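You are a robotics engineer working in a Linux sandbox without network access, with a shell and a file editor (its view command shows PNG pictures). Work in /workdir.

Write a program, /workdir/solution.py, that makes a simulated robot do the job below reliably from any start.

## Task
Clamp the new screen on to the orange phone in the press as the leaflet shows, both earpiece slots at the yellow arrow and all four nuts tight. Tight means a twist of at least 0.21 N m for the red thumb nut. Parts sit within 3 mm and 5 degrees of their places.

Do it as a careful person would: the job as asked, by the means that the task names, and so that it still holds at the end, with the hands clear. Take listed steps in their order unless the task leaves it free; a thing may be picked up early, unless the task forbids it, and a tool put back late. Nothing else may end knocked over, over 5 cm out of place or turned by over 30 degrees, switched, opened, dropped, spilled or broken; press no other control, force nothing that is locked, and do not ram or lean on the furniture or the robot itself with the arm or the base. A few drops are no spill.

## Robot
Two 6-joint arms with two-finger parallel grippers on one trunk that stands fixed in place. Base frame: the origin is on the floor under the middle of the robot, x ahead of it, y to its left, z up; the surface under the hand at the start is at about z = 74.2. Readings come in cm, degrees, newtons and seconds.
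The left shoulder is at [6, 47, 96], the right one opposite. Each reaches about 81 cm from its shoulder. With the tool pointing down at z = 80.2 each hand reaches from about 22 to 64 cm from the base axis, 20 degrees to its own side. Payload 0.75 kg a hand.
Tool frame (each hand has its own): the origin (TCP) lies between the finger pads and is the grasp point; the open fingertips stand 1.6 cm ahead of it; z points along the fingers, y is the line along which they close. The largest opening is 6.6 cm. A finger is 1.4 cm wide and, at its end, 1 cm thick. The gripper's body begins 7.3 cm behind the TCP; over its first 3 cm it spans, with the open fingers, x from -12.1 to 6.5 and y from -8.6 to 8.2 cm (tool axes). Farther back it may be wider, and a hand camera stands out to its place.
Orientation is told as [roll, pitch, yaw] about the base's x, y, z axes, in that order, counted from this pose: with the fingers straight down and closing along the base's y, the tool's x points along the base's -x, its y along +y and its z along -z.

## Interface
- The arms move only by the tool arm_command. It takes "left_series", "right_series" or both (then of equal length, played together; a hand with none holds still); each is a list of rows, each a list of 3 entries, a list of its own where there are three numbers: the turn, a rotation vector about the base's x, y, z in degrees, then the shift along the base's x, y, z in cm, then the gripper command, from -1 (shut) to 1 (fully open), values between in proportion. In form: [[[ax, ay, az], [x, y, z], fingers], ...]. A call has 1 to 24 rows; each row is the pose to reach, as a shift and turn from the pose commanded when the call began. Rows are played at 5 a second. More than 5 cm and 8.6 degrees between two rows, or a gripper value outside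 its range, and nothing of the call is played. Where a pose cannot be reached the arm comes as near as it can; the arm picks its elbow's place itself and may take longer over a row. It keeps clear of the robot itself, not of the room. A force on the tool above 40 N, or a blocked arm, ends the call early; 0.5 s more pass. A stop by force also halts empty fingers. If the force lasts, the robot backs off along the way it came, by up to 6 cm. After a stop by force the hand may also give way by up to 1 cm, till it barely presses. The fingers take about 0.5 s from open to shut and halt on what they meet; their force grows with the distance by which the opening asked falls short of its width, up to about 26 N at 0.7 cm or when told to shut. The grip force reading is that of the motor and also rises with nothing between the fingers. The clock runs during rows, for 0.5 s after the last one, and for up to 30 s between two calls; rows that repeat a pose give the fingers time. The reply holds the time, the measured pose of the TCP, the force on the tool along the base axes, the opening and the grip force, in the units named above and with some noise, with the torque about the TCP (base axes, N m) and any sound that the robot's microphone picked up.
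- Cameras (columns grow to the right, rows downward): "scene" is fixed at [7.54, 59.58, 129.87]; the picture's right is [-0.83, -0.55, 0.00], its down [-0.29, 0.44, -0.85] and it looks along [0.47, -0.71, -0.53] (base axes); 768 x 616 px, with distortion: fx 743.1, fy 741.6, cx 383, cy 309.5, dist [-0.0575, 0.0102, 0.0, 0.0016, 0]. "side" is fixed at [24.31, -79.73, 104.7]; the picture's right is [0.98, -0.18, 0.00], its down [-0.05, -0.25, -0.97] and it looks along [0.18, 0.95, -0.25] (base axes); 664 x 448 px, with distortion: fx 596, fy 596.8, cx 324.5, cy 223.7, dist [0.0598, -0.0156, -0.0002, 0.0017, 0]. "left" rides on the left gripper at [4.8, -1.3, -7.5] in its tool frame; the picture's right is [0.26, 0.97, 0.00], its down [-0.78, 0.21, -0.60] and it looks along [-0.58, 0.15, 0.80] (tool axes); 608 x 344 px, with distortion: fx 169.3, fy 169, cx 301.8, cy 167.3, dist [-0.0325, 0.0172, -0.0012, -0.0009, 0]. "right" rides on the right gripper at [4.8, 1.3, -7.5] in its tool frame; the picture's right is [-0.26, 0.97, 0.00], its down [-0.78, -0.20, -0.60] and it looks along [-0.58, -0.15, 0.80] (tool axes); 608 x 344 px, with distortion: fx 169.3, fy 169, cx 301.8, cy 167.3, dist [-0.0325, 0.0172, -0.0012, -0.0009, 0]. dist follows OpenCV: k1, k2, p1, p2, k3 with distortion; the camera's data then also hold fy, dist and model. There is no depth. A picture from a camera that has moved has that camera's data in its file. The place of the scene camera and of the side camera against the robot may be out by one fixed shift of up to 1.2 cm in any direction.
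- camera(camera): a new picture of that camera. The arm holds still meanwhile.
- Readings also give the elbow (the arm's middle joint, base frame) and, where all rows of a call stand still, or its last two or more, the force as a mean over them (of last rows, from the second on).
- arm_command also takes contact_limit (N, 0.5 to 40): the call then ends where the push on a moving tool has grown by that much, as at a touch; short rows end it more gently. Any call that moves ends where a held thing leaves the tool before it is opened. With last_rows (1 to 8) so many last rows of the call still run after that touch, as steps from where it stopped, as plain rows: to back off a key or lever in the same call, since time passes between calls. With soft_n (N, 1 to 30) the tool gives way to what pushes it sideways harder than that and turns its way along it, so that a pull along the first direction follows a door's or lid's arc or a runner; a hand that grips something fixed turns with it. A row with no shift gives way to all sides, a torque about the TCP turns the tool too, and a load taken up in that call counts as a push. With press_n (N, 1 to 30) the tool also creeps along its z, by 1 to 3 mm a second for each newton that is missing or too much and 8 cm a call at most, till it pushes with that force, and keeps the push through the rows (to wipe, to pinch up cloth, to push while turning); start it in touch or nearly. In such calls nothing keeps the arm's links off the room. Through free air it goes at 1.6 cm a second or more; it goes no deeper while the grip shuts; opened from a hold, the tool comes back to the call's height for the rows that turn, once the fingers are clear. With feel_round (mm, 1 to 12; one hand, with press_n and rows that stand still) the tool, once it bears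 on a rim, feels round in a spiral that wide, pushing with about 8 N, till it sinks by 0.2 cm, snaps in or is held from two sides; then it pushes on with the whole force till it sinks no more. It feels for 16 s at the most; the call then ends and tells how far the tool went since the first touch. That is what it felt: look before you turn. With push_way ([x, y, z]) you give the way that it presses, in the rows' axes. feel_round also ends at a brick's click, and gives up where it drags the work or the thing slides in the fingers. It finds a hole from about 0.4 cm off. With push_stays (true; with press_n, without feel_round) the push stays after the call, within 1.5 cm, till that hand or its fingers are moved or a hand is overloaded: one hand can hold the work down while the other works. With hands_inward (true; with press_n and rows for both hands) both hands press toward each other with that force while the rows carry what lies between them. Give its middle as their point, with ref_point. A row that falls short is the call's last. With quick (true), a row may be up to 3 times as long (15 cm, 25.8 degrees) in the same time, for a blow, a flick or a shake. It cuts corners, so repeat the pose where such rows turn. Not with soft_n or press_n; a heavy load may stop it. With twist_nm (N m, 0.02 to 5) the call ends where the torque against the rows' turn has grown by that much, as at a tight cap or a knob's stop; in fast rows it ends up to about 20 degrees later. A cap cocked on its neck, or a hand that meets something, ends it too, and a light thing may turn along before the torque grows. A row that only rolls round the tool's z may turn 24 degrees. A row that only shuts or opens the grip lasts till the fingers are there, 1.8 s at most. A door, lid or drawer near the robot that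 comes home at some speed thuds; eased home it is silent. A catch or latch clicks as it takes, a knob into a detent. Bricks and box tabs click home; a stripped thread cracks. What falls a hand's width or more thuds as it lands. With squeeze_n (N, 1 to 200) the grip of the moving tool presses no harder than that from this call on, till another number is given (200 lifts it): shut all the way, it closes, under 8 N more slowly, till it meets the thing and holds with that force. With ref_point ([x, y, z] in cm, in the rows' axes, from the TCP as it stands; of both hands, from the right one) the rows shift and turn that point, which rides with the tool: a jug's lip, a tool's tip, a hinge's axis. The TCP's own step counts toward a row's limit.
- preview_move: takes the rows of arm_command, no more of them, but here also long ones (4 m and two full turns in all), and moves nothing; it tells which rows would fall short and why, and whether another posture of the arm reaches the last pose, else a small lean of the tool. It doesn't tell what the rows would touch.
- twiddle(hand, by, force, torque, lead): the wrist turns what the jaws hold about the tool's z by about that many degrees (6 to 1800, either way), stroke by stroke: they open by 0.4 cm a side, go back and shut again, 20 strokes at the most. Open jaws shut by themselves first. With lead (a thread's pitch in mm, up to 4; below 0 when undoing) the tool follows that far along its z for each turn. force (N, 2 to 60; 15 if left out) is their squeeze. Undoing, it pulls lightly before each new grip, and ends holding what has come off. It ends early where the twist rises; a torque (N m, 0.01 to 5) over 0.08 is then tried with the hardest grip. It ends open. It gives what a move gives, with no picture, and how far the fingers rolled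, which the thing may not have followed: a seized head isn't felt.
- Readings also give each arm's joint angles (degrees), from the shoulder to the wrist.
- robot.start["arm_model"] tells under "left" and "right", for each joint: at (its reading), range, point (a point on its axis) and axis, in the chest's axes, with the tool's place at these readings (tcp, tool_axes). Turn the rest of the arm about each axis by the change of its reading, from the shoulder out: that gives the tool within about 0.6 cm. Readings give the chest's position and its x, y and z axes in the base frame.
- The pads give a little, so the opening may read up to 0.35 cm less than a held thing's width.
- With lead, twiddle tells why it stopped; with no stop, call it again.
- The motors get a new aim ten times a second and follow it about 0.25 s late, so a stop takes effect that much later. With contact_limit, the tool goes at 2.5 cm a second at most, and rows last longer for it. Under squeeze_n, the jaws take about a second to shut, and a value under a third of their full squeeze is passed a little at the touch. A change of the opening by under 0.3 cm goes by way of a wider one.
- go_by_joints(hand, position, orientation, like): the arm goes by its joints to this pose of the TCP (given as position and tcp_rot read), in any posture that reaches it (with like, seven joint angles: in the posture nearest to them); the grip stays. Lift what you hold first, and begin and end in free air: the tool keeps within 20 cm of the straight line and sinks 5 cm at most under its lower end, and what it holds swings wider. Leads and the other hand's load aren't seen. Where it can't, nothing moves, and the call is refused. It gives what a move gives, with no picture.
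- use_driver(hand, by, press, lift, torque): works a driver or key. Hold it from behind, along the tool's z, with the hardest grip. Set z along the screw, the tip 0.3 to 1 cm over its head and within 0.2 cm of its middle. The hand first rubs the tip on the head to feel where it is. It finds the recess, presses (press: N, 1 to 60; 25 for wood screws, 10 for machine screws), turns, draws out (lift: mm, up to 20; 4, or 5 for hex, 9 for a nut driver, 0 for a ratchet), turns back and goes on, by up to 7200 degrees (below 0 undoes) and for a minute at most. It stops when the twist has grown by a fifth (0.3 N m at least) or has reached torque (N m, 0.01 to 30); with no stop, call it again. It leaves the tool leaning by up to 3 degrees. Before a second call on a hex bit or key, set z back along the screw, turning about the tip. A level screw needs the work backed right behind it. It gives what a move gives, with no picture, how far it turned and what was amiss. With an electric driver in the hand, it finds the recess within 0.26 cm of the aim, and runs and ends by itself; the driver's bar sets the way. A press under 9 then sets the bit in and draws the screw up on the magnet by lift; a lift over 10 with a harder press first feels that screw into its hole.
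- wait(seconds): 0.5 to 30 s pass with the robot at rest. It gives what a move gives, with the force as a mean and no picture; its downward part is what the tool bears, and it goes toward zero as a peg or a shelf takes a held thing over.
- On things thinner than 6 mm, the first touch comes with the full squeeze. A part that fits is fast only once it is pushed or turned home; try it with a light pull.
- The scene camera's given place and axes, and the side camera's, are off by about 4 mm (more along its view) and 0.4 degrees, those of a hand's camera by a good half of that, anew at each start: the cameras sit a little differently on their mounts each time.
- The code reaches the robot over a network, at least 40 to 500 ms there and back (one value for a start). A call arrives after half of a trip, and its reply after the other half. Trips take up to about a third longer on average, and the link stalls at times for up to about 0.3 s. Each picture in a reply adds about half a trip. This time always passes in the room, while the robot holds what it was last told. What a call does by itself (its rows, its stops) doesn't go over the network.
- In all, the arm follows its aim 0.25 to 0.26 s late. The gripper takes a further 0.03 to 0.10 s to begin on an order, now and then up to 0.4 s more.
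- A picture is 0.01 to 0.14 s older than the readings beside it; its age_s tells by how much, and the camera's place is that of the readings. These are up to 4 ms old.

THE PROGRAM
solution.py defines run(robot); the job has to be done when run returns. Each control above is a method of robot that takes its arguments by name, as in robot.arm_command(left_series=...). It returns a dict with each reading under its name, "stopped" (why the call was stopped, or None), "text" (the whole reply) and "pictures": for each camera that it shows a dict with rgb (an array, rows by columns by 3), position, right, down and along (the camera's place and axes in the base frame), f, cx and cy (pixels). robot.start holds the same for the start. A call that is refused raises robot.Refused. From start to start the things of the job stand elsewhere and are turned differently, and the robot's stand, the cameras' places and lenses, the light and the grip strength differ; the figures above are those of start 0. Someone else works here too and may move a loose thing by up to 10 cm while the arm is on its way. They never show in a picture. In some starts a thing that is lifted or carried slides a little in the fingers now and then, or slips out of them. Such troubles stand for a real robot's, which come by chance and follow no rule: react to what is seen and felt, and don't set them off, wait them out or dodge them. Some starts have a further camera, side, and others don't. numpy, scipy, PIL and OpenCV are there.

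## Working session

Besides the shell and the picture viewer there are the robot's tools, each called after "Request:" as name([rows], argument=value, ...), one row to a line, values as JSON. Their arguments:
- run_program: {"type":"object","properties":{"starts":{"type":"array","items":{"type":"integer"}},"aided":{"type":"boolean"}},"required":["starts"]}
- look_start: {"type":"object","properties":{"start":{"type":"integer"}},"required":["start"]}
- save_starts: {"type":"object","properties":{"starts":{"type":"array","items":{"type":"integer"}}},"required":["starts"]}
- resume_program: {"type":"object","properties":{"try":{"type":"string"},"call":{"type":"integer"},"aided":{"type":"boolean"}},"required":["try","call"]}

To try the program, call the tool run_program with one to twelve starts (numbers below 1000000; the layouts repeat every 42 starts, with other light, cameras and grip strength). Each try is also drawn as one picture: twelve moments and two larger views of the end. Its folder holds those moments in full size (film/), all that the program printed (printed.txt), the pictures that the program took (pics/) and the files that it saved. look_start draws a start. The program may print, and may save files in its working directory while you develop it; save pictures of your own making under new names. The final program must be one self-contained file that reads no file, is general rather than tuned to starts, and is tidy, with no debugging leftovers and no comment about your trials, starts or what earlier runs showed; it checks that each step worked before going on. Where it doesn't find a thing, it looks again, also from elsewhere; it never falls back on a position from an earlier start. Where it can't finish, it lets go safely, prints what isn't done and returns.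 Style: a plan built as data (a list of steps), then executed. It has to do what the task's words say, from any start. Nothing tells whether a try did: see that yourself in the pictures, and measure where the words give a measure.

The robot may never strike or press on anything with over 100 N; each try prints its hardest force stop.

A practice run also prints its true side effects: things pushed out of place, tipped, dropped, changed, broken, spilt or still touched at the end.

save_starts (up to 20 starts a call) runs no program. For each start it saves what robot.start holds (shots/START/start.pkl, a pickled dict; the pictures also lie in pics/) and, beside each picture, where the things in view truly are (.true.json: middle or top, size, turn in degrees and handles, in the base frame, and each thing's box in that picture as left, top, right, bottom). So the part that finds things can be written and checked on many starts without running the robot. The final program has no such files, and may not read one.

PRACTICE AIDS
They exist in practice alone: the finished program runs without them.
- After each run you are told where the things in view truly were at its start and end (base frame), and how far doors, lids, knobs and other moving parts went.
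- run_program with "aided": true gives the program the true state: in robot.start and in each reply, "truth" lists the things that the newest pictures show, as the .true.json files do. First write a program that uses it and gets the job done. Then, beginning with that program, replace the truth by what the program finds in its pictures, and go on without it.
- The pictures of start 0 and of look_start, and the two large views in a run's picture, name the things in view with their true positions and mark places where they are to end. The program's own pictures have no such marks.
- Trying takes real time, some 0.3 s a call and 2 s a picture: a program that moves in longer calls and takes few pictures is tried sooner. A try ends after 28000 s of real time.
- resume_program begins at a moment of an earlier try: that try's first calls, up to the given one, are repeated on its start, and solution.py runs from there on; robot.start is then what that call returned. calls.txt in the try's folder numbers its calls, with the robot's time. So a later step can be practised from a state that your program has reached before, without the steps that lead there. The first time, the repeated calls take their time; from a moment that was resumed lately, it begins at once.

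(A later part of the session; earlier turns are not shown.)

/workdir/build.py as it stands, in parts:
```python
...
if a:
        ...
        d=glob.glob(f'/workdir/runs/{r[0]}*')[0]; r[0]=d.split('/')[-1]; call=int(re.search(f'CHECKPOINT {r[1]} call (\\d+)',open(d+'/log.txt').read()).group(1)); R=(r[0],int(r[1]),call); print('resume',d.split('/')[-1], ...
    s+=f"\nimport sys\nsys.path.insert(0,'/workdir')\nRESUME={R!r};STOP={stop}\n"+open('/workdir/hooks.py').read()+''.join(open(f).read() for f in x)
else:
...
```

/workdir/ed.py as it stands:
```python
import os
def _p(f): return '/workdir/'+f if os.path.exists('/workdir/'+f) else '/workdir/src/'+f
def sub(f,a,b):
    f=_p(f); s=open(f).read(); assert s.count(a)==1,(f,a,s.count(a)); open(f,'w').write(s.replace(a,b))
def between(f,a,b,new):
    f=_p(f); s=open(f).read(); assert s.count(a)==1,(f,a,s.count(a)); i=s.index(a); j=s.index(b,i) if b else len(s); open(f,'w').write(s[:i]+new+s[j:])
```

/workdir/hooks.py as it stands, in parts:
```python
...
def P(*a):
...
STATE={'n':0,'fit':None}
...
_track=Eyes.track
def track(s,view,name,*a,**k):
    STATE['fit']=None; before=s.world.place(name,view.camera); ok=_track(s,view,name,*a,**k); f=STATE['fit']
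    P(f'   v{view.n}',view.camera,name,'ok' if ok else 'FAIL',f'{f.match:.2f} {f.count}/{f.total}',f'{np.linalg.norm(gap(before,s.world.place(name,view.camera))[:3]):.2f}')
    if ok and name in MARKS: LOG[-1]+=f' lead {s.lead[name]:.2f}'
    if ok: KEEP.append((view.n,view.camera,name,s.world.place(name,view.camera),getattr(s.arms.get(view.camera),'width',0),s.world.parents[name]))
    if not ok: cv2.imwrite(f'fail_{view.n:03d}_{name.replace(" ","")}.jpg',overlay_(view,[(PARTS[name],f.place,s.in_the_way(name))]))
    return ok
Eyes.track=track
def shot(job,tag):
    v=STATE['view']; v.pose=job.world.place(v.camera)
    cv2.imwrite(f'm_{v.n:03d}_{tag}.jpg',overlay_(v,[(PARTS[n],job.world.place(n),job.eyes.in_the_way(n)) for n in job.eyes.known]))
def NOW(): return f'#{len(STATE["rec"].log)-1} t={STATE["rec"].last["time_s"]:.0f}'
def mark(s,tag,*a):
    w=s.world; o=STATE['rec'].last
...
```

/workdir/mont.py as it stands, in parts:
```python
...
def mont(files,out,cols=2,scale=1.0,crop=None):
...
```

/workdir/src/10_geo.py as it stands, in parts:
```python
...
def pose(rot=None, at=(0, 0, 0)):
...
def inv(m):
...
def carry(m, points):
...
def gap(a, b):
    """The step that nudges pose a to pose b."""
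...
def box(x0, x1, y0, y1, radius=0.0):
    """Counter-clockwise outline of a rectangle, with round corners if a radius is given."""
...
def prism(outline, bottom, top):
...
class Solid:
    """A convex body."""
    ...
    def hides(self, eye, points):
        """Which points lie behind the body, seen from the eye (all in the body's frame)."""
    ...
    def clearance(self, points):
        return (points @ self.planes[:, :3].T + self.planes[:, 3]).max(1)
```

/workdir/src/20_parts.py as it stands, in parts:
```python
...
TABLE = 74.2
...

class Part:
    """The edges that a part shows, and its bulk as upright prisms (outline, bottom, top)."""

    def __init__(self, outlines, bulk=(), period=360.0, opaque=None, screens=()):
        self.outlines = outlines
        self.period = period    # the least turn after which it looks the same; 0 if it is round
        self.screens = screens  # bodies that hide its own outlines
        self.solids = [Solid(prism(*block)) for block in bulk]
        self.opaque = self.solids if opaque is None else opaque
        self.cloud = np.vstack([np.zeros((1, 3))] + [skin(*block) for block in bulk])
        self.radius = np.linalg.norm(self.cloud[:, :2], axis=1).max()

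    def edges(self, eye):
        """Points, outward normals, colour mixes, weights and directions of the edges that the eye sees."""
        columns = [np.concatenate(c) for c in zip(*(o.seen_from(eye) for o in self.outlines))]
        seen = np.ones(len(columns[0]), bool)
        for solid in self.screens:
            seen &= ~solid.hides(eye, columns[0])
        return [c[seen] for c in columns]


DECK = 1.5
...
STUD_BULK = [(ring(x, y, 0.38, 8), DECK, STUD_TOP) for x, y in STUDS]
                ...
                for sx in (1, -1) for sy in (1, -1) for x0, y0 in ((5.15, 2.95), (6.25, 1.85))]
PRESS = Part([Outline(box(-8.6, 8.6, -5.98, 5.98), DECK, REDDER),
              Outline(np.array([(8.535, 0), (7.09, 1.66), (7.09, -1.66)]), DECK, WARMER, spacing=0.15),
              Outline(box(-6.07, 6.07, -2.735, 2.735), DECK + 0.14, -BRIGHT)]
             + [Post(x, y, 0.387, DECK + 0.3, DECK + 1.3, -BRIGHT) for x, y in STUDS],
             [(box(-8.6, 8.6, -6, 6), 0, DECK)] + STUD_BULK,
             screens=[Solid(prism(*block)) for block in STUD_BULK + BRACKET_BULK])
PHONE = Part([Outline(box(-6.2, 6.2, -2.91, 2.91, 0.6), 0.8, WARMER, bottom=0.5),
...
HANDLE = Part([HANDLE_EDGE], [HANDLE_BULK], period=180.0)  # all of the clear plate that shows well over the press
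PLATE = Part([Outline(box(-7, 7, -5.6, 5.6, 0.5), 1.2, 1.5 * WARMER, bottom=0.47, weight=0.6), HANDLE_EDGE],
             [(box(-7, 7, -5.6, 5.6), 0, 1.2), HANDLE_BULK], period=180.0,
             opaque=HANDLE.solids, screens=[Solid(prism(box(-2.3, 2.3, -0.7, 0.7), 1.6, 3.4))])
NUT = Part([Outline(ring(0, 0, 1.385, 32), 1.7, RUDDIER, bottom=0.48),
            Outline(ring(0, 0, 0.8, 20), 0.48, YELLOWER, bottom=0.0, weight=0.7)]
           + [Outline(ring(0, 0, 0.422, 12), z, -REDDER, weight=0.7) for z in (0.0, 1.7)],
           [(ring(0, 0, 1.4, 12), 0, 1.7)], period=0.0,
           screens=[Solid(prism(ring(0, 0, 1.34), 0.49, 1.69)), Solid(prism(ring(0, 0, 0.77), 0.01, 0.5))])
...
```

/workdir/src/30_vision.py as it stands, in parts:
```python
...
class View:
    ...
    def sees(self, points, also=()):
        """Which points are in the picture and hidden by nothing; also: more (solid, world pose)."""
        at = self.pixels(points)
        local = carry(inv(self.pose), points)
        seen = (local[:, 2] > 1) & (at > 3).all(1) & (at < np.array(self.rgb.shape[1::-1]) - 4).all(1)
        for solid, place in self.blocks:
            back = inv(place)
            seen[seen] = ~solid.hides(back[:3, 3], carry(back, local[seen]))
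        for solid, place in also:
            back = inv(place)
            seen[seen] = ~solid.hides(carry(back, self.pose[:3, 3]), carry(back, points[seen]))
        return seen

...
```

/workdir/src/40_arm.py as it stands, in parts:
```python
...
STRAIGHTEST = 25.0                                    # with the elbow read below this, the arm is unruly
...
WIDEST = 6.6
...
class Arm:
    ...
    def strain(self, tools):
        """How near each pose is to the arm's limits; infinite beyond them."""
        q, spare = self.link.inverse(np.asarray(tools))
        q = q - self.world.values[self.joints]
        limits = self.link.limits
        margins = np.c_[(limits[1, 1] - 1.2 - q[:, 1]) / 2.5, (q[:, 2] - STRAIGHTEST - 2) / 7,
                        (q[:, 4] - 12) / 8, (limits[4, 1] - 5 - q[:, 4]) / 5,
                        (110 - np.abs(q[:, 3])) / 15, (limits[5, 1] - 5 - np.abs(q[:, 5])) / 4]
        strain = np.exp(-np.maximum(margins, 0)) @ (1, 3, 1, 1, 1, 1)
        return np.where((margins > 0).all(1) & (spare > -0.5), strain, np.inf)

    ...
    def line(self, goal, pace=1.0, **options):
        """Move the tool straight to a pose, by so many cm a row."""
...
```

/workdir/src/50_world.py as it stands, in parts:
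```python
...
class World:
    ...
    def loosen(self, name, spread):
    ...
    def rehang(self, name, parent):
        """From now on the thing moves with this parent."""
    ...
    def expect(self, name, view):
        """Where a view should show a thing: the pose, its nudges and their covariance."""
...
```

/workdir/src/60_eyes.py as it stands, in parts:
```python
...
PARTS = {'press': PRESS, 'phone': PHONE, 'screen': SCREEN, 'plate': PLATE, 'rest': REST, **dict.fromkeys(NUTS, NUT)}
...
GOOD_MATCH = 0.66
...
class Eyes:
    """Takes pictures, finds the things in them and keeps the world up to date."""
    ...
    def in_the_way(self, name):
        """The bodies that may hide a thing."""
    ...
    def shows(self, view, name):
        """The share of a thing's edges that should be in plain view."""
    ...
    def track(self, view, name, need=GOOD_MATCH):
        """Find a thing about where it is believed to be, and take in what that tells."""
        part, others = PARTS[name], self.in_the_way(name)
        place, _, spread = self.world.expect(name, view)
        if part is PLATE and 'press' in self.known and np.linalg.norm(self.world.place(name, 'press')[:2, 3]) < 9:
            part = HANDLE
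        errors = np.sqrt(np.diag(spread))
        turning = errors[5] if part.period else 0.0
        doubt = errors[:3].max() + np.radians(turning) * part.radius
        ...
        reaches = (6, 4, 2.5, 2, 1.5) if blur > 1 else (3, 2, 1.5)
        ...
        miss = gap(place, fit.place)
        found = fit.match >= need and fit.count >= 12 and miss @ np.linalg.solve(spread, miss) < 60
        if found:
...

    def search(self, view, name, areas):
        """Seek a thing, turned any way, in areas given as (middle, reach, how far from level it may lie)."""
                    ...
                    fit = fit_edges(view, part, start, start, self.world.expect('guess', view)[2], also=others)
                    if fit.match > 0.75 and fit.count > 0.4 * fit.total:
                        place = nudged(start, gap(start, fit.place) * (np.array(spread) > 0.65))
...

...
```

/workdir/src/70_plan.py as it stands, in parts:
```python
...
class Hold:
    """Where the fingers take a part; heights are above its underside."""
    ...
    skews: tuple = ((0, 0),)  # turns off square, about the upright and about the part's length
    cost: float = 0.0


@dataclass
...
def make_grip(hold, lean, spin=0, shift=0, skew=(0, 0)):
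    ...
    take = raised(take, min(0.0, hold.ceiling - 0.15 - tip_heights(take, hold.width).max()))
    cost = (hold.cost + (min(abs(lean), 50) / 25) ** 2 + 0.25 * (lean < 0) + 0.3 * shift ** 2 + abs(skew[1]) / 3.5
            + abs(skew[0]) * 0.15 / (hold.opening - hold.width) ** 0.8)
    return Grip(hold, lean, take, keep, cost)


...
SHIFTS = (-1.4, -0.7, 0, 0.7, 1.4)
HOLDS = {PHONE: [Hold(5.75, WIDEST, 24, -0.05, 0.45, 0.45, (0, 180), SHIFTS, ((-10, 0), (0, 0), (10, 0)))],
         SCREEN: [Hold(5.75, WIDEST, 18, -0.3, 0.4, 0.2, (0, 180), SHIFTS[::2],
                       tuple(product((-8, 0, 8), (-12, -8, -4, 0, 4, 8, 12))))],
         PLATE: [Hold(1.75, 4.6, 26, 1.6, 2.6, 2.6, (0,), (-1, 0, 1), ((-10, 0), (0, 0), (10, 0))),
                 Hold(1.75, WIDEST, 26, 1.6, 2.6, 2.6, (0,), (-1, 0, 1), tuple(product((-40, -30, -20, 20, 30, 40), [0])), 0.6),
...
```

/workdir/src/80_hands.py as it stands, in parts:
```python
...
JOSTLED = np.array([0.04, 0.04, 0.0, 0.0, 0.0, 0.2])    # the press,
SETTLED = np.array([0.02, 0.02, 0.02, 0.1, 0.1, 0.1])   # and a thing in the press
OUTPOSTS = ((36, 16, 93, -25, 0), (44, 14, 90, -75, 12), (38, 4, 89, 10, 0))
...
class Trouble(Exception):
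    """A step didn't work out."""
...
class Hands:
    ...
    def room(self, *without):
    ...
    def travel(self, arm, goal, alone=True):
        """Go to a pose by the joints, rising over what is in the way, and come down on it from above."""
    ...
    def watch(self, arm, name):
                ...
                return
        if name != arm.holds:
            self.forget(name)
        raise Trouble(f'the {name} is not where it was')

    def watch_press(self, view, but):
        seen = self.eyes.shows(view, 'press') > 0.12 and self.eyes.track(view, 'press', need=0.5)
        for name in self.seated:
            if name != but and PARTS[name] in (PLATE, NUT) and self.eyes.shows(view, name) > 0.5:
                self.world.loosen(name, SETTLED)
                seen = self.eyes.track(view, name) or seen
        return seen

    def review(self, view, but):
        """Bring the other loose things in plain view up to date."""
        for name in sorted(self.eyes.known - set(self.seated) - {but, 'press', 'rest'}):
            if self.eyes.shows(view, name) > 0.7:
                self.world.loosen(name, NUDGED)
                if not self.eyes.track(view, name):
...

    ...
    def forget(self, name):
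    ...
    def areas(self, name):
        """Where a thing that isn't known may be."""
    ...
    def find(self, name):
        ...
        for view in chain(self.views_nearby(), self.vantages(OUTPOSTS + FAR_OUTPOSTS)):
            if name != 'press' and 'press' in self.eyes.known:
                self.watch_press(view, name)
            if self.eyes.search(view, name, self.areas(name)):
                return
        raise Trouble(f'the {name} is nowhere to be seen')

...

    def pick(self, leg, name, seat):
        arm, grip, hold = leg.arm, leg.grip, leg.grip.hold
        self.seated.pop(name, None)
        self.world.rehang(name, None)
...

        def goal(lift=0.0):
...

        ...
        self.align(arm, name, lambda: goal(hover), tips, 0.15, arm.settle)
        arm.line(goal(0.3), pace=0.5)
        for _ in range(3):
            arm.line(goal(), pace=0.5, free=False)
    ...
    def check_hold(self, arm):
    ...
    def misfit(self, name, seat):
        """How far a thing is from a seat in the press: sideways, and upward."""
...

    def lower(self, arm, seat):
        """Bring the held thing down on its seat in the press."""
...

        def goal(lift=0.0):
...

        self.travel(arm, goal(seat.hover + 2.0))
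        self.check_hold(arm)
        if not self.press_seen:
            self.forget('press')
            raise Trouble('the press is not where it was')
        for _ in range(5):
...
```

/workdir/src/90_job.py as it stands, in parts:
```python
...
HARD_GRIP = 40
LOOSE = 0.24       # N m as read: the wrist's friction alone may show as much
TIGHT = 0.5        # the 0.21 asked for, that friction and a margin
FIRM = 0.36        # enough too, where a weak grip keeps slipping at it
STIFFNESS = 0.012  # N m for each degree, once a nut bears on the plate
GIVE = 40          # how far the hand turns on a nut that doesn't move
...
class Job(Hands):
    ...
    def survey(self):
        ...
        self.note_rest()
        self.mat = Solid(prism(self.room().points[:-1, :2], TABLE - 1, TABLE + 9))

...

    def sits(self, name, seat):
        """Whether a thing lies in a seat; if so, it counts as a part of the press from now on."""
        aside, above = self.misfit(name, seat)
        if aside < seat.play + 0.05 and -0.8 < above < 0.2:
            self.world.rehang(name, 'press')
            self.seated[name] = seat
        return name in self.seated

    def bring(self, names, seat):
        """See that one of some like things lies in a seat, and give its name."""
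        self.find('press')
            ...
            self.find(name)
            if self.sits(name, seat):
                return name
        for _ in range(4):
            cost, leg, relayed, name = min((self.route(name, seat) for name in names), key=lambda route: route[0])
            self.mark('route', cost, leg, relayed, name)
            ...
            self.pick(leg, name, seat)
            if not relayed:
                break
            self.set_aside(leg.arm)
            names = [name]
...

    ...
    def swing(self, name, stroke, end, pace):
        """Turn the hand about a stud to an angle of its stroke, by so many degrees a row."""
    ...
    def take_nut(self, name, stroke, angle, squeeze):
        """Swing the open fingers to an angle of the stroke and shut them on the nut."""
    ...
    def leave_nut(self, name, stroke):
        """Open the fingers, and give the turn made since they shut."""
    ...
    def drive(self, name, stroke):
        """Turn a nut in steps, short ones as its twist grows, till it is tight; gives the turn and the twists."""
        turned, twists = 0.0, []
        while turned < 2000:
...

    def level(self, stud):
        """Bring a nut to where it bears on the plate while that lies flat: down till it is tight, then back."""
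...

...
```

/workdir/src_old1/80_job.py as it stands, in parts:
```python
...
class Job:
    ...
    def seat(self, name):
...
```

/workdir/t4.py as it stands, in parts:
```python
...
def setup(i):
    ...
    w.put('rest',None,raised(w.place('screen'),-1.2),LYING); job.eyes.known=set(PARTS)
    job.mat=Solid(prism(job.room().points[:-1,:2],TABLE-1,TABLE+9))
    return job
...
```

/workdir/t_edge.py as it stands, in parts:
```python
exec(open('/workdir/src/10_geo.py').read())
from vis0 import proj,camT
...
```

```bash
cd /workdir; python - <<'E'
import cv2,glob
from mont import mont
g=lambda p:sorted(glob.glob('runs/026_start'+p))[0]
fs=[g('29/fail_055*'),g('29/m_*074_hover*'),g('29/fail_076*'),g('8/fail_122_press*')]
print(fs); mont([cv2.resize(cv2.imread(f),None,fx=.6,fy=.6) for f in fs],'v.png',2)
E
cat calls.py; python calls.py 026_start8 592 612; python calls.py 026_start29 202 215
```

```text
['runs/026_start29/fail_055_plate.jpg', 'runs/026_start29/m_074_hover.jpg', 'runs/026_start29/fail_076_press.jpg', 'runs/026_start8/fail_122_press.jpg']
import pickle,sys,glob,numpy as np
np.set_printoptions(suppress=True,linewidth=220,precision=2)
L=pickle.load(open(glob.glob(f'/workdir/runs/{sys.argv[1]}*/log.pkl')[0],'rb'))
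for i in range(int(sys.argv[2]),min(len(L),int(sys.argv[3]))):
    n,k,o=L[i]
    if n=='camera': continue
    h='left' if 'left_series' in k or k.get('hand')=='left' else 'right'
    rows=k.get(h+'_series',[[0,0,0]])
    print(i,h[0],len(rows),np.array(rows[-1][1]),np.array(rows[-1][0]),'->',o[h+'_position'],np.delete(o[h+'_joint angles'],2),np.round(o[h+'_contact_force']),o[h+'_moment'][2],o[h+'_width'],o.get('stopped') or '')
592 l 1 [0. 0. 0.] [0. 0. 0.] -> [43.35, 3.18, 80.14] [  49.6   55.7   49.5    0.    73.4 -168.5] [ 1. -1.  2.] 0.01 4.02 
593 l 17 [ 0.    0.01 -0.  ] [  0.66  -0.72 -24.98] -> [43.17, 3.25, 79.53] [ 49.6  56.3  49.6   0.1  73.3 166.2] [ 13. -14.   2.] -0.05 4.03 
595 l 2 [ 0.6  -0.13  1.48] [-1.58 -1.22  0.5 ] -> [43.39, 3.25, 79.84] [ 49.5  55.9  49.7   0.1  73.  166.7] [ 11. -11.  -5.] 0.01 4.02 
596 l 4 [0. 0. 0.] [0. 0. 0.] -> [43.38, 3.23, 79.86] [ 49.4  55.9  49.7   0.2  73.  166.6] [ 12. -15.  -1.] -0.01 2.69 
597 l 4 [0.01 0.   0.  ] [  1.3   -1.51 -27.93] -> [43.41, 3.25, 79.86] [ 49.4  55.8  49.9   0.2  72.8 138.9] [ 3. -5. -4.] 0.02 2.69 
598 l 4 [0.01 0.   0.  ] [  1.3   -1.51 -27.93] -> [43.46, 3.26, 79.86] [ 49.3  55.8  49.9   0.4  72.8 111.4] [ 3. -4. -5.] 0.13 2.69 
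599 l 4 [ 0.01 -0.    0.  ] [  1.3   -1.51 -27.93] -> [43.41, 3.16, 80.1] [49.4 55.8 49.5  0.5 73.2 84.2] [ -7.   7. -10.] 0.26 2.53 
600 l 4 [ 0. -0.  0.] [  0.93  -1.08 -19.95] -> [43.31, 2.96, 80.12] [49.5 55.8 49.4  0.6 73.1 65.6] [ 0. -4. -8.] 0.5 2.54 
601 l 2 [ 0. -0.  0.] [ 0.23 -0.27 -4.99] -> [42.9, 2.68, 80.15] [50.  55.8 49.3  0.8 73.4 59.9] [ 1. -6. -8.] 0.38 2.56 
602 l 2 [ 0. -0.  0.] [ 0.23 -0.27 -4.99] -> [42.99, 2.68, 80.18] [50.  55.8 49.3  0.6 73.2 55.5] [  1.  -5. -10.] 0.46 2.6 
603 l 2 [ 0. -0.  0.] [ 0.23 -0.27 -4.99] -> [42.89, 2.54, 80.27] [50.1 55.8 49.1  0.6 73.4 50.1] [-11.   9. -10.] 0.39 2.65 
604 l 2 [ 0. -0.  0.] [ 0.23 -0.27 -4.99] -> [42.91, 2.48, 80.38] [50.2 55.8 48.8  0.6 73.5 44.9] [-10.   9.  -9.] 0.39 2.66 
605 l 2 [ 0. -0.  0.] [ 0.42 -0.49 -9.14] -> [43.0, 2.42, 80.4] [50.1 55.8 48.8  0.5 73.3 34.8] [-1. -1. -9.] 0.2 2.49 
606 l 2 [ 0. -0.  0.] [ 0.42 -0.49 -9.14] -> [43.13, 2.24, 80.42] [50.2 55.8 48.7  0.5 72.8 26.6] [  8. -13.  -8.] 0.3 2.37 
607 l 3 [-0. -0.  0.] [  0.77  -0.9  -16.62] -> [43.15, 1.97, 80.66] [50.3 55.8 48.4  0.4 72.6  8.5] [ 3. -2. -0.] 0.05 0.0 stopped in row 3 (left hand): the held thing left the tool; the commanded pose is now the measured one
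608 l 1 [ 0.32 -0.38  1.52] [-1.27 -1.05 -0.  ] -> [43.26, 1.81, 80.99] [50.3 55.7 47.8  0.5 72.8  8.5] [ 4. -5. -5.] -0.03 1.18 
609 l 5 [ 0.19 -0.23  3.89] [-0.92 -0.76 -0.01] -> [43.5, 1.55, 84.43] [50.3 53.7 45.2  0.4 76.6  8.5] [ 3. -3. -6.] -0.02 1.18 
610 l 18 [ 0.94  6.05 -0.2 ] [-4.92  8.07 89.18] -> [44.46, 7.38, 84.93] [45.9 44.6 61.5 -0.2 70.7 93.5] [ 14. -15.  -3.] -0.05 3.99 
611 l 17 [-0.6   5.93 -1.13] [-3.57  5.18 79.31] -> [43.82, 13.24, 84.19] [ 41.9  37.   77.   -0.5  64.6 169.2] [ 12. -12.  -4.] -0.06 3.99 
202 r 2 [-0.14 -0.02  2.06] [0.08 0.13 0.12] -> [65.77, -15.59, 79.73] [ 32.8  59.5  50.5 -27.2  41.   48.2] [ 17.  10. -10.] 0.11 5.16 
203 r 15 [-15.04  16.82   2.13] [-0.66 -1.08 -5.59] -> [51.05, 1.51, 84.28] [ 56.5  61.9  37.8 -37.1  63.2  73.1] [ -7. -12.   1.] 0.16 5.15 
205 r 5 [ 0.58 -0.01 -3.41] [-0.05  4.89 -0.16] -> [51.82, 1.74, 81.51] [ 55.1  69.8  25.8 -31.7  67.4  68.1] [ 8. 12.  6.] -0.15 5.13 
207 r 8 [-0.66  0.27 -0.71] [-0.17  0.57  0.54] -> [51.75, 1.62, 81.36] [ 55.1  69.   27.6 -31.8  66.6  68.5] [11. 15.  9.] -0.17 5.17 
208 r 8 [-0.33  0.12 -0.33] [-0.11  0.81  0.25] -> [51.39, 1.77, 81.38] [ 55.2  68.8  27.6 -30.8  66.9  67.9] [-11. -18.  10.] 0.17 5.17 
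209 r 8 [ 0.03 -0.03 -0.35] [-0.27 -0.08 -0.11] -> [51.71, 1.67, 81.35] [ 55.1  69.1  27.4 -31.6  66.6  68.3] [10. 13. 13.] -0.19 5.17 
210 r 8 [-0.29  0.07 -0.32] [-0.11  0.71  0.05] -> [51.51, 1.81, 81.33] [ 55.2  69.1  27.4 -31.2  66.7  68.1] [-1. -4. 12.] 0.03 5.17 
211 r 8 [-0.09 -0.07 -0.3 ] [-0.23  0.32 -0.21] -> [51.33, 1.82, 81.3] [ 55.3  69.4  26.5 -30.7  67.6  68. ] [ 1.  2. 14.] -0.19 5.17 
212 r 8 [ 0.09 -0.08 -0.27] [-0.2  -0.19  0.25] -> [51.43, 1.84, 81.26] [ 55.3  68.8  28.1 -31.5  66.4  68.5] [-6. -8. 14.] 0.07 5.17 
213 r 8 [ 0.46 -0.28 -2.23] [ 0.23  0.18 -0.62] -> [51.48, 1.92, 81.26] [ 55.3  68.8  28.2 -31.7  66.   68.4] [ 4.  9. 19.] -0.27 5.17 
214 r 21 [0. 0. 0.] [0. 0. 0.] -> [51.53, 2.01, 81.18] [ 55.4  68.9  28.3 -31.9  65.5  68.3] [ -9. -14.  16.] 0.43 5.17 
```

View /workdir/v.png

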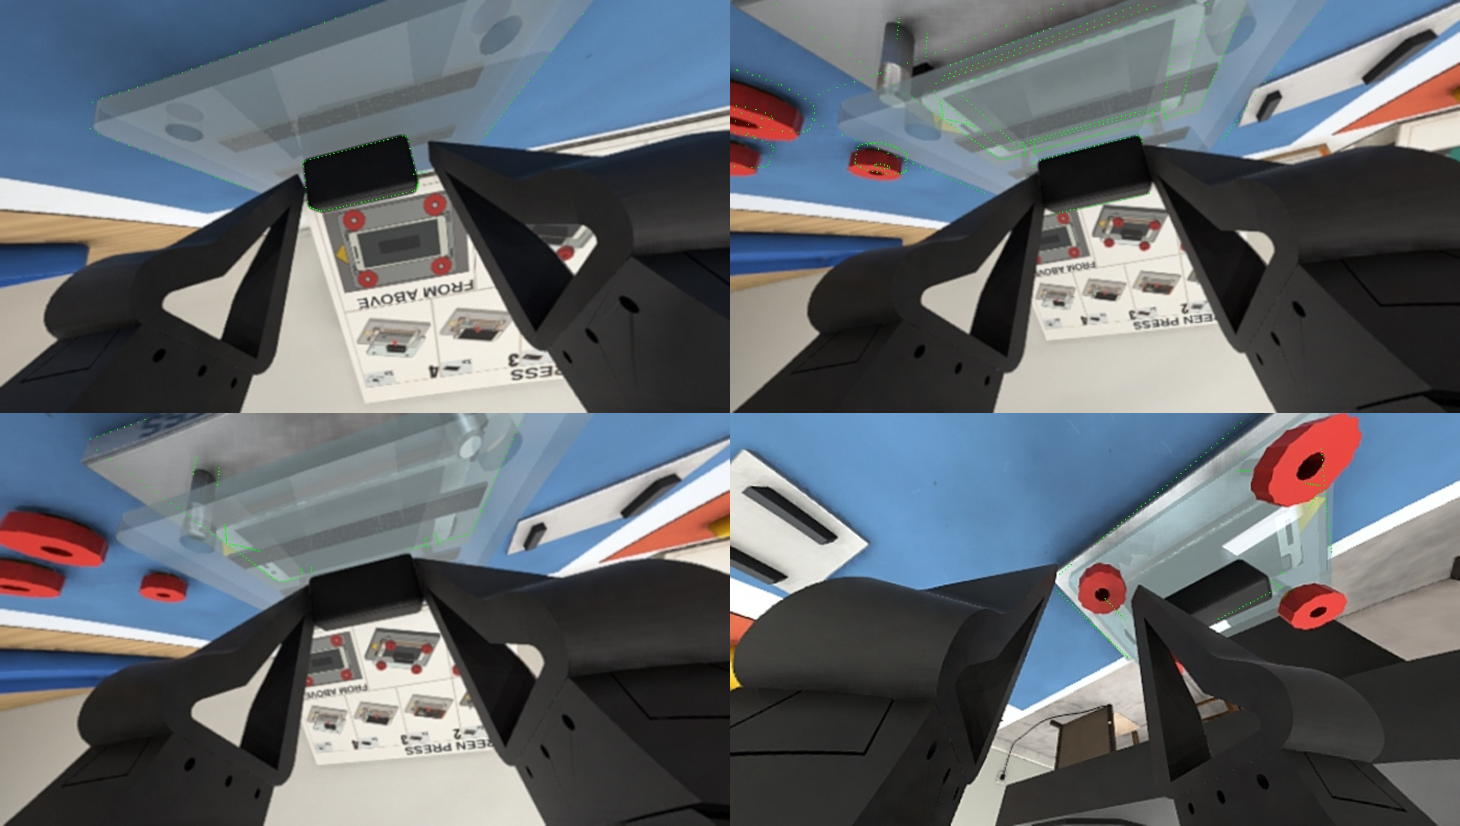

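```bash
cd /workdir; W=150 ./lg 026_start8 'XXXX' | grep -v ' ok \|twist\|stroke\|align' | sed -n '1,/STEP level/p' | sed 's/miss \[[^]]*\]//; s/  */ /g' | head -64;  W=200 ./lg 026_start29 | grep -A3 'STEP lay the screen\|TROUBLE lay the screen' | cut -c1-150
```

```text
CHECKPOINT 0 call 0 STEP find the parts t=0
 v2 side press FAIL 0.43 160/373 0.00
 v2 side screen FAIL 0.47 102/216 0.00
 v2 side plate FAIL 0.01 4/242 0.00
 v7 right screen FAIL 0.62 135/216 0.00
CHECKPOINT 1 call 17 STEP lay the phone in the press t=45
#17 t=45 route phone [41.37 33.59 74.22] yaw -157 cost 0.06 left lean 0 skew [0. 0. 0.] w 5.75
#27 t=62 down phone w 6.52 Fz 9.30 tips [-0.01 0.04] z 0.02 tilt 0.2
#30 t=66 lifted phone w 5.77 Fz -9.00 tips [-0.03 0.02] z 2.16 tilt 0.2
#41 t=85 hover phone w 5.77 Fz 2.70 tips [-0.03 0.02] in press [-0.04 0.07 2.56 0.1 0.05 -0.06]
#42 t=87 jiggle phone w 5.77 Fz 11.50 tips [-0.03 0.02] z 2.07 tilt 0.1
#44 t=92 seated phone w 5.77 Fz 8.60 tips [-0.04 0. ] in press [-0.01 0.03 1.8 -0.16 -0.19 -0.11]
#47 t=95 left phone w 6.63 Fz -7.00 tips [3.27 3.37] in press [-0. 0.03 1.83 -0.21 -0.22 -0.1 ]
CHECKPOINT 2 call 47 STEP lay the screen on the phone t=95
#47 t=95 route screen [58.68 31.28 75.13] yaw 78 cost 0.04 left lean 0 skew [0. 0. 0.] w 5.75
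#57 t=114 down screen w 6.63 Fz 5.30 tips [-0.4 -0.42] z 1.27 tilt 0.1
#60 t=117 lifted screen w 5.72 Fz -7.60 tips [-0.57 -0.59] z 3.08 tilt 0.2
#60 t=117 TROUBLE lay the screen on the phone : the screen cannot be seated as it is held
#67 t=128 aside screen w 6.62 Fz -7.00 tips [3.63 3.44] z 0.00 tilt 0.0
#67 t=128 route screen [47.84 30.08 74.2 ] yaw 80 cost 0.02 left lean 0 skew [0. 0. 0.] w 5.75
#77 t=139 down screen w 6.62 Fz 3.10 tips [0.06 0.07] z 0.00 tilt 0.1
#80 t=143 lifted screen w 5.71 Fz -8.00 tips [0.05 0.05] z 2.15 tilt 0.0
#89 t=160 hover screen w 5.71 Fz 3.40 tips [0.05 0.05] in press [ 0.02 0.05 3.06 -0.02 -0.17 -0.02]
#91 t=162 seated screen w 5.71 Fz 5.30 tips [0.05 0.05] in press [-0. 0.08 2.52 -0.22 0.15 0.02]
#94 t=165 left screen w 6.61 Fz -8.20 tips [3.64 3.62] in press [ 0.01 -0.07 2.39 -0.37 -0.17 -0.11]
CHECKPOINT 3 call 94 STEP lay the plate on the screen t=165
#94 t=165 route plate [55.16 10.04 74.13] yaw 94 cost 0.74 left lean 15 skew [0. 0. 0.] w 1.75
#104 t=184 down plate w 4.60 Fz 3.20 tips [1.59 1.58] z -0.05 tilt 0.2
#107 t=188 lifted plate w 1.75 Fz -8.80 tips [1.54 1.54] z 1.41 tilt 1.0
#113 t=197 hover plate w 1.75 Fz 2.50 tips [1.46 1.46] in press [ 0.08 -0.01 5.06 -0.1 0.31 -179.93]
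#114 t=200 jiggle plate w 1.75 Fz 9.50 tips [1.46 1.46] z 3.13 tilt 0.2
#116 t=204 seated plate w 1.75 Fz 9.10 tips [1.41 1.42] in press [ 0.18 0.14 3.1 -0.41 -0.24 -179.55]
#119 t=209 hover plate w 1.75 Fz 2.50 tips [1.38 1.39] in press [ -0.03 0.05 5.13 -0.05 0.01 179.95]
#121 t=211 seated plate w 1.75 Fz 7.60 tips [1.38 1.39] in press [ 0.18 0.08 3.04 -0.69 0.27 179.98]
#124 t=214 left plate w 2.76 Fz -7.90 tips [4.92 4.97] in press [ 0.1 0.02 2.87 -0.72 1.19 179.46]
CHECKPOINT 4 call 124 STEP screw a nut on to stud 1 t=214
#124 t=214 route nut 1 [ 40.6 -17.36 74.21] yaw -2 cost 0.93 right lean -15 skew [0. 0. 0.] w 2.65
#135 t=235 down nut 1 w 4.42 Fz 3.50 tips [0.28 0.26] z -0.00 tilt 0.0
#138 t=239 lifted nut 1 w 2.64 Fz -8.40 tips [0.3 0.27] z 2.07 tilt 0.5
#147 t=256 hover nut 1 w 2.64 Fz 3.40 tips [0.34 0.3 ] in press [ 5.08 4.45 5.06 -0.03 0.02 134.98]
#149 t=258 seated nut 1 w 2.58 Fz 7.20 tips [0.35 0.31] in press [ 5.04 4.54 4.46 -0.83 0.24 135.03]
#152 t=262 left nut 1 w 3.54 Fz -6.00 tips [3.7 3.66] in press [ 5.01 4.53 4.43 -0.76 0.11 135.52]
CHECKPOINT 5 call 193 STEP screw a nut on to stud 2 t=354
#193 t=354 route nut 4 [ 38.2 -11.92 74.2 ] yaw -6 cost 1.68 right lean 30 skew [0. 0. 0.] w 2.65
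#202 t=366 down nut 4 w 4.43 Fz 4.10 tips [0.46 0.44] z -0.00 tilt 0.0
#205 t=370 lifted nut 4 w 2.53 Fz -8.50 tips [0.23 0.23] z 2.20 tilt 0.2
#217 t=397 hover nut 4 w 2.53 Fz 4.10 tips [0.29 0.29] in press [ -5.08 -4.36 5.34 0.13 0.15 -44.91]
 v63 right plate FAIL 0.57 28/78 0.00
#219 t=398 seated nut 4 w 2.53 Fz 7.30 tips [0.31 0.31] in press [ -5.09 -4.44 4.44 0.04 -0.76 -44.97]
#222 t=402 left nut 4 w 3.55 Fz -7.20 tips [3.35 3.37] in press [ -5.08 -4.44 4.4 0.12 -0.99 -44.92]
CHECKPOINT 6 call 263 STEP screw a nut on to stud 3 t=495
#263 t=495 route nut 2 [ 50.7 -10.99 74.21] yaw 1 cost 2.48 relay right lean 5 skew [0. 0. 0.] w 2.65
#272 t=511 down nut 2 w 4.43 Fz 3.70 tips [0.47 0.49] z 0.02 tilt 0.0
#275 t=515 lifted nut 2 w 2.60 Fz -7.10 tips [0.3 0.28] z 1.85 tilt 0.4
#285 t=538 aside nut 2 w 3.58 Fz -8.00 tips [3.82 3.81] z -0.01 tilt 0.0
#285 t=538 route nut 2 [36.22 -3.88 74.19] yaw -60 cost 0.46 left lean -10 skew [0. 0. 0.] w 2.65
 v82 left nut 1 FAIL 0.60 16/59 0.00
#299 t=560 down nut 2 w 4.45 Fz -5.30 tips [0.63 0.61] z -0.05 tilt 0.0
#302 t=564 lifted nut 2 w 2.54 Fz -7.30 tips [0.93 0.92] z 1.85 tilt 0.2
#313 t=584 hover nut 2 w 2.53 Fz 2.40 tips [0.95 0.94] in press [ -5.01 4.46 5.02 0.16 0.03 -44.98]
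#315 t=586 seated nut 2 w 2.53 Fz 3.80 tips [0.96 0.95] in press [ -4.94 4.54 4.44 0.02 -0.19 -45.04]
 v87 left plate FAIL 0.58 45/78 0.00
#318 t=589 left nut 2 w 3.56 Fz -7.40 tips [4.72 4.71] in press [ -4.95 4.4 4.34 -0.08 -0.55 -45.49]
 v88 left plate FAIL 0.66 44/78 0.00
CHECKPOINT 2 call 77 STEP lay the screen on the phone t=165
#77 t=165 route screen [60.46 20.37 75.45] yaw 102 cost 4.37 relay left lean 15 skew [0. 0. 0.] w 5.75
#89 t=180 down screen miss [0.06 0.15 0.06 0.06 0.21 0.15] w 6.59 Fz 3.10 tips [-0.23 -0.25] z 1.24 tilt 0.1
#92 t=184 lifted screen miss [0.01 0.17 0.03 0.19 0.81 0.14] w 5.70 Fz -7.90 tips [-0.23 -0.3 ] z 3.00 tilt 0.2
--
#114 t=221 TROUBLE lay the screen on the phone : the left arm was stopped: stopped in row 1 (left hand): the held thing left the tool; the commanded p
#118 t=226 route screen [50.01 23.44 74.42] yaw 55 cost 1.89  left lean 20 skew [0. 0. 0.] w 5.75
#127 t=242 down screen miss [0.13 0.34 0.08 0.17 0.06 0.61] w 6.57 Fz 3.60 tips [0.08 0.09] z 0.00 tilt 0.1
#130 t=246 lifted screen miss [ 0.16 0.25 0.39 1.91 -1.27 0.37] w 5.70 Fz -8.00 tips [0.1 0.1] z 1.92 tilt 2.3
```

```bash
cd /workdir; cat > e.py <<'E'
from ed import *
# tightening
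sub('90_job.py',"TIGHT = 0.5        #","TIGHT = 0.45       #")
sub('90_job.py',"FIRM = 0.36        # enough too, where a weak grip keeps slipping at it","FIRM = 0.34        # enough too, where a weak grip slips at it")
between('90_job.py',"        turned, twists = 0.0, []","    def level",'''        arm, turned, twists = stroke.arm, 0.0, []
        while turned < 2000:
            self.take_nut(name, stroke, 0, HARD_GRIP)
            start, tight, slipping = arm.place(), False, False
            while stroke.at < stroke.sweep and not (tight or slipping):
                step = (TIGHT - max(twists[-2:])) / STIFFNESS if turned + stroke.at >= GIVE else 0
                self.swing(name, stroke, min(stroke.at + np.clip(step, 5, 28), stroke.sweep), 10)
                twists.append(arm.torque[2])
                firm = np.count_nonzero(np.array(twists[-5:]) > FIRM)
                slipping = firm and np.linalg.norm(gap(start, arm.place())[:3]) > 0.7
                start = start if firm else arm.place()
                tight = twists[-1] > TIGHT or firm > 2
            self.mark('tight', arm, name, stroke.at, twists)
            turned += self.leave_nut(name, stroke)
            if tight:
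                return turned, np.array(twists)
        raise Trouble(f'the {name} does not get tight')

''')
# the press with its load
sub('20_parts.py','''class Part:''','''class Frozen:
    """Edges that have been worked out for one place of the eye."""

    def __init__(self, place, points, normals, mixes, weights, ways):
        self.columns = carry(place, points), normals @ place[:3, :3].T, mixes, weights, ways @ place[:3, :3].T

    def seen_from(self, eye):
        return self.columns


class Part:''')
between('60_eyes.py','    def track(','        errors = np.sqrt','''    def looks_of(self, name):
        """The part by whose edges a thing is followed."""
        over_press = 'press' in self.world.values and np.linalg.norm(self.world.place(name, 'press')[:2, 3]) < 9
        return HANDLE if name == 'plate' and over_press else PARTS[name]

    def regain_press(self, view, spread):
        """Find the press together with what lies in it, after a shift that may have been large."""
        world, outlines, eye = self.world, [], view.pose[:3, 3]
        load = [name for name in self.known if world.parents[name] == 'press']
        for name in load + ['press']:
            place = world.place(name)
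            edges = self.looks_of(name).edges(carry(inv(place), eye))
            seen = ~hidden(eye, carry(place, edges[0]), self.in_the_way(name))
            outlines.append(Frozen(world.place(name, 'press'), *(column[seen] for column in edges)))
        before = world.cov.copy()
        world.loosen('press', spread)
        if self.follow(view, 'press', Part(outlines, PRESS_BULK), (), GOOD_MATCH, 60):
            self.known.add('press')
            return True
        world.cov = before
        return False

    def track(self, view, name):
        """Find a thing about where it is believed to be, and take in what that tells."""
        part = self.looks_of(name)
        return self.follow(view, name, part, self.in_the_way(name), 0.5 if part in (PRESS, PLATE) else GOOD_MATCH)

    def follow(self, view, name, part, others, match, count=12):
        place, _, spread = self.world.expect(name, view)
''')
sub('60_eyes.py',"found = fit.match >= need and fit.count >= 12 and","found = fit.match >= match and fit.count >= count and")
sub('60_eyes.py',"if fit.match > 0.75 and fit.count > 0.4 * fit.total:","if fit.match > (0.65 if part is PLATE else 0.75) and fit.count > 0.4 * fit.total:")
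sub('20_parts.py',"PRESS = Part([","PRESS_BULK = [(box(-8.6, 8.6, -6, 6), 0, DECK)] + STUD_BULK\nPRESS = Part([")
sub('20_parts.py','''             [(box(-8.6, 8.6, -6, 6), 0, DECK)] + STUD_BULK,
             screens''','''             PRESS_BULK, screens''')
between('30_vision.py','        for solid, place in self.blocks:','        return seen','''        seen[seen] = ~hidden(np.zeros(3), local[seen], self.blocks) & ~hidden(self.pose[:3, 3], points[seen], also)
''')
sub('10_geo.py','''        return (points @ self.planes[:, :3].T + self.planes[:, 3]).max(1)
''','''        return (points @ self.planes[:, :3].T + self.planes[:, 3]).max(1)


def hidden(eye, points, bodies):
    """Which points lie behind one of some bodies (solid, pose), seen from the eye."""
    behind = np.zeros(len(points), bool)
    for solid, place in bodies:
        back = inv(place)
        behind |= solid.hides(carry(back, eye), carry(back, points))
    return behind
''')
sub('80_hands.py',"SETTLED = np","SHOVED = np.array([1.0, 1.0, 0.0, 0.0, 0.0, 4.0])       # the press after a slip of the fingers,\nSETTLED = np")
between('80_hands.py','    def watch_press','    def review','''    def watch_press(self, view, but):
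        """Follow the press and the things in it but one; tells whether any of them was seen."""
        if self.eyes.shows(view, 'press') < 0.12:
            seen = False
        else:
            seen = self.eyes.track(view, 'press') or self.eyes.regain_press(view, SHOVED)
        for name in self.seated:
            if name != but and PARTS[name] in (PLATE, NUT) and self.eyes.shows(view, name) > 0.5:
                self.world.loosen(name, SETTLED)
                seen = self.eyes.track(view, name) or seen
        return seen

''')
sub('80_hands.py','''            if name != 'press' and 'press' in self.eyes.known:
                self.watch_press(view, name)
            if self.eyes.search(view, name, self.areas(name)):
                return
''','''            if 'press' in self.eyes.known:
                self.watch_press(view, name)
            if name == 'press' and self.handled:
                self.eyes.regain_press(view, 4 * SHOVED)
            else:
                self.eyes.search(view, name, self.areas(name))
            if name in self.eyes.known:
                return
''')
sub('80_hands.py','''        if name != arm.holds:
            self.forget(name)
''','''        if name in self.seated and not self.press_seen:
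            name = 'press'
        if name != arm.holds:
            self.forget(name)
''')
# sits: before and after a close look
between('90_job.py','    def sits','    def bring','')
sub('80_hands.py','''    def lower(self''','''    def sits(self, name, seat):
        """Whether a thing lies in a seat; if so, it counts as a part of the press from now on."""
        aside, above = self.misfit(name, seat)
        screwed_on = PARTS[name] is NUT and aside < 0.6 and above < -0.3
        if (aside < seat.play + 0.05 or screwed_on) and -1.3 < above < 0.2:
            self.world.rehang(name, 'press')
            self.seated[name] = seat
        return name in self.seated

    def lower(self''')
sub('80_hands.py','''    def pick(self, leg, name, seat):
''','''    def pick(self, leg, name, seat):
        """Take a thing up, unless a close look shows that it lies in its seat already."""
''')
sub('80_hands.py','''        arm.line(goal(0.3), pace=0.5)
''','''        if self.sits(name, seat):
            return
        arm.line(goal(0.3), pace=0.5)
''')
sub('90_job.py','''            if not relayed:
                break
''','''            if name in self.seated:
                return name
            if not relayed:
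                break
''')
# reach
sub('80_hands.py','''        self.travel(arm, goal(seat.hover + 2.0))
        self.check_hold(arm)
''','''        self.travel(arm, goal(seat.hover + 2.0))
        self.check_hold(arm)
        if arm.strain([goal()])[0] == np.inf:
            raise Trouble(f'the {name} cannot be seated as it is held')
''')
sub('40_arm.py',"(limits[1, 1] - 1.2 - q[:, 1]) / 2.5, (q[:, 2] - STRAIGHTEST - 2) / 7,","(limits[1, 1] - 0.4 - q[:, 1]) / 2.5, (q[:, 2] - STRAIGHTEST - 2) / 8,")
sub('40_arm.py',"@ (1, 3, 1, 1, 1, 1)","@ (2, 4, 1, 1, 1, 1)")
sub('70_plan.py',"    cost: float = 0.0\n","    cost: float = 0.0\n    blind: float = 0.0        # the further cost of a lean that brings the camera down to the table\n")
sub('70_plan.py',"+ 0.25 * (lean < 0) + 0.3 * shift ** 2 + abs(skew[1]) / 3.5\n            +","+ (0.25 + hold.blind * lean ** 2) * (lean < 0)\n            + 0.3 * shift ** 2 + abs(skew[1]) / 3.5 +")
between('70_plan.py',"         PLATE: [Hold","         NUT: [",'''         PLATE: [replace(HANDLE_HOLD, opening=4.6, skews=((-10, 0), (0, 0), (10, 0))),
                 replace(HANDLE_HOLD, skews=tuple(product((-40, -30, -20, 20, 30, 40), [0])), cost=0.6),
                 replace(HANDLE_HOLD, width=5.05, spins=(90,), shifts=(0,), cost=1.5)],
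''')
sub('70_plan.py',"HOLDS = {","HANDLE_HOLD = Hold(1.75, WIDEST, 26, 1.6, 2.6, 2.6, shifts=(-1, 0, 1), blind=0.001)\nHOLDS = {")
sub('70_plan.py',"18, -0.3, 0.4, 0.2","18, -0.15, 0.4, 0.2")
sub('90_job.py',"        self.mat = Solid(prism(self.room().points[:-1, :2], TABLE - 1, TABLE + 9))","        x, y, _ = self.room().points[:-1].T\n        self.mat = Solid(prism(box(x.min(), x.max(), y.min(), y.max()), TABLE - 1, TABLE + 9))")
sub('t4.py',"    job.mat=Solid(prism(job.room().points[:-1,:2],TABLE-1,TABLE+9))","    x,y,_=job.room().points[:-1].T; job.mat=Solid(prism(box(x.min(),x.max(),y.min(),y.max()),TABLE-1,TABLE+9))")
sub('hooks.py','''Eyes.track=track
''','''Eyes.track=track
_regain=Eyes.regain_press
def regain(s,view,spread):
    STATE['fit']=None; before=s.world.place('press'); ok=_regain(s,view,spread); f=STATE['fit']; P(f'   v{view.n} REGAIN',ok,f'{f.match:.2f} {f.count}/{f.total}',gap(before,s.world.place('press'))[[0,1,5]]); return ok
Eyes.regain_press=regain
''')
E
python e.py; grep -n "need" src/*.py; (python t4.py 0 > o1.txt &  python t4.py 1 > o2.txt; wait); sort -n o1.txt o2.txt | cut -d'|' -f1,3,4 | awk '{printf "%s;", $0} NR%3==0{print ""}'; grep -c XXX o1.txt o2.txt;  sort -n o1.txt o2.txt | grep '^ 3\|^2[79]\|^39\|^38' | cut -d'|' -f1,6
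```

```text
 0 |l20 1.4 |r30s-30 4.0 ; 1 |l5 0.2 |l30 2.2 ; 2 |l5/4 2.0 |r20 1.1 ;
 3 |l10 3.1> |l40s40 6.0 ; 4 |l5 1.1 |l30s10 3.0 ; 5 |l0/8 3.7 |l-40s40 8.0 ;
 6 |l0 0.0 |l25s10 2.8 ; 7 |l0 0.2 |l30E 3.3 ; 8 |l0 0.1 |l20 1.0 ;
 9 |l0 0.1 |l25s10 2.3 ;10 |l10 1.1 |r30s-20 3.8 ;11 |l0 0.3 |l35s30 4.7 ;
12 |l5 0.2 |l25s10 2.8 ;13 |l0 1.8 |l35s20 4.2 ;14 |l0 0.0 |l35s30 4.5 ;
15 |l5 0.2 |l30s30 4.1 ;16 |l5 0.1 |r30s-10 2.8 ;17 |l0 0.5 |l30s30 4.0 ;
18 |l5 0.2 |l30s10 2.9 ;19 |l0 0.0 |l15 0.8 ;20 |l15 0.7 |r25 2.0 ;
21 |l15/4e38 3.7 |r25 1.4 ;22 |l0 0.2 |l35s10 3.9 ;23 |l0 0.2 |r30 2.7 ;
24 |l15 2.9> |l35s30 4.8 ;25 |l5 0.5 |l35s30 4.7 ;26 |l5 1.4 |r30s-10 3.0 ;
27 |l30s8/4 5.2 |r35s-40 5.2 ;28 |l15/4 5.7> |r30s-10 2.7 ;29 |l15 4.1> |r35s-40 5.5 ;
30 |l0 0.0 |l25 1.5 ;31 |l0 0.1 |r25s-30 3.4 ;32 |l0 0.1 |l20 1.0 ;
33 |l0 0.2 |l35s30 4.8 ;34 |l20/4e40 5.3> |r30s-30 4.2 ;35 |l-5 0.4 |r35s-10 3.8 ;
36 |l0 0.1 |r35s-10 3.5 ;37 |l10 0.8 |l35s10 3.6 ;38 |l0 3.8> |r25 1.5 ;
39 |l15s8/12e33 14.0> |r25 1.4 ;40 |l10/4 2.2 |l35s30 4.6 ;41 |l10 0.9 |r25 1.8 ;
o1.txt:0
o2.txt:0
 3 | r15 0.6 [r-20/125] r15 0.8 [l0/335] r35 2.3 [l-10/120] r0 0.1 [r0/335] 8s
27 | r5 0.1 [l0/335] r5 0.1 [r0/335] r0 0.1 [r0/335] r20 0.9 [r-20/105] 5s
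29 | r25 1.6 [r-30/55] r-30 2.1 [l0/335] r-45 5.2 [l-20/85] r10 0.4 [r-10/130] 6s
38 | r0 0.1 [r0/335] r5 0.1 [r0/335] r15 0.6 [r-15/115] r5 0.2 [r0/335] 6s
39 | r15 0.8 [r-20/110] r25 1.4 [l0/335] r-35 3.2 [l-25/45] r5 0.2 [r0/335] 7s
```

```bash
cd /workdir; python build.py dev x_check.py
```

```text
(no output)
```

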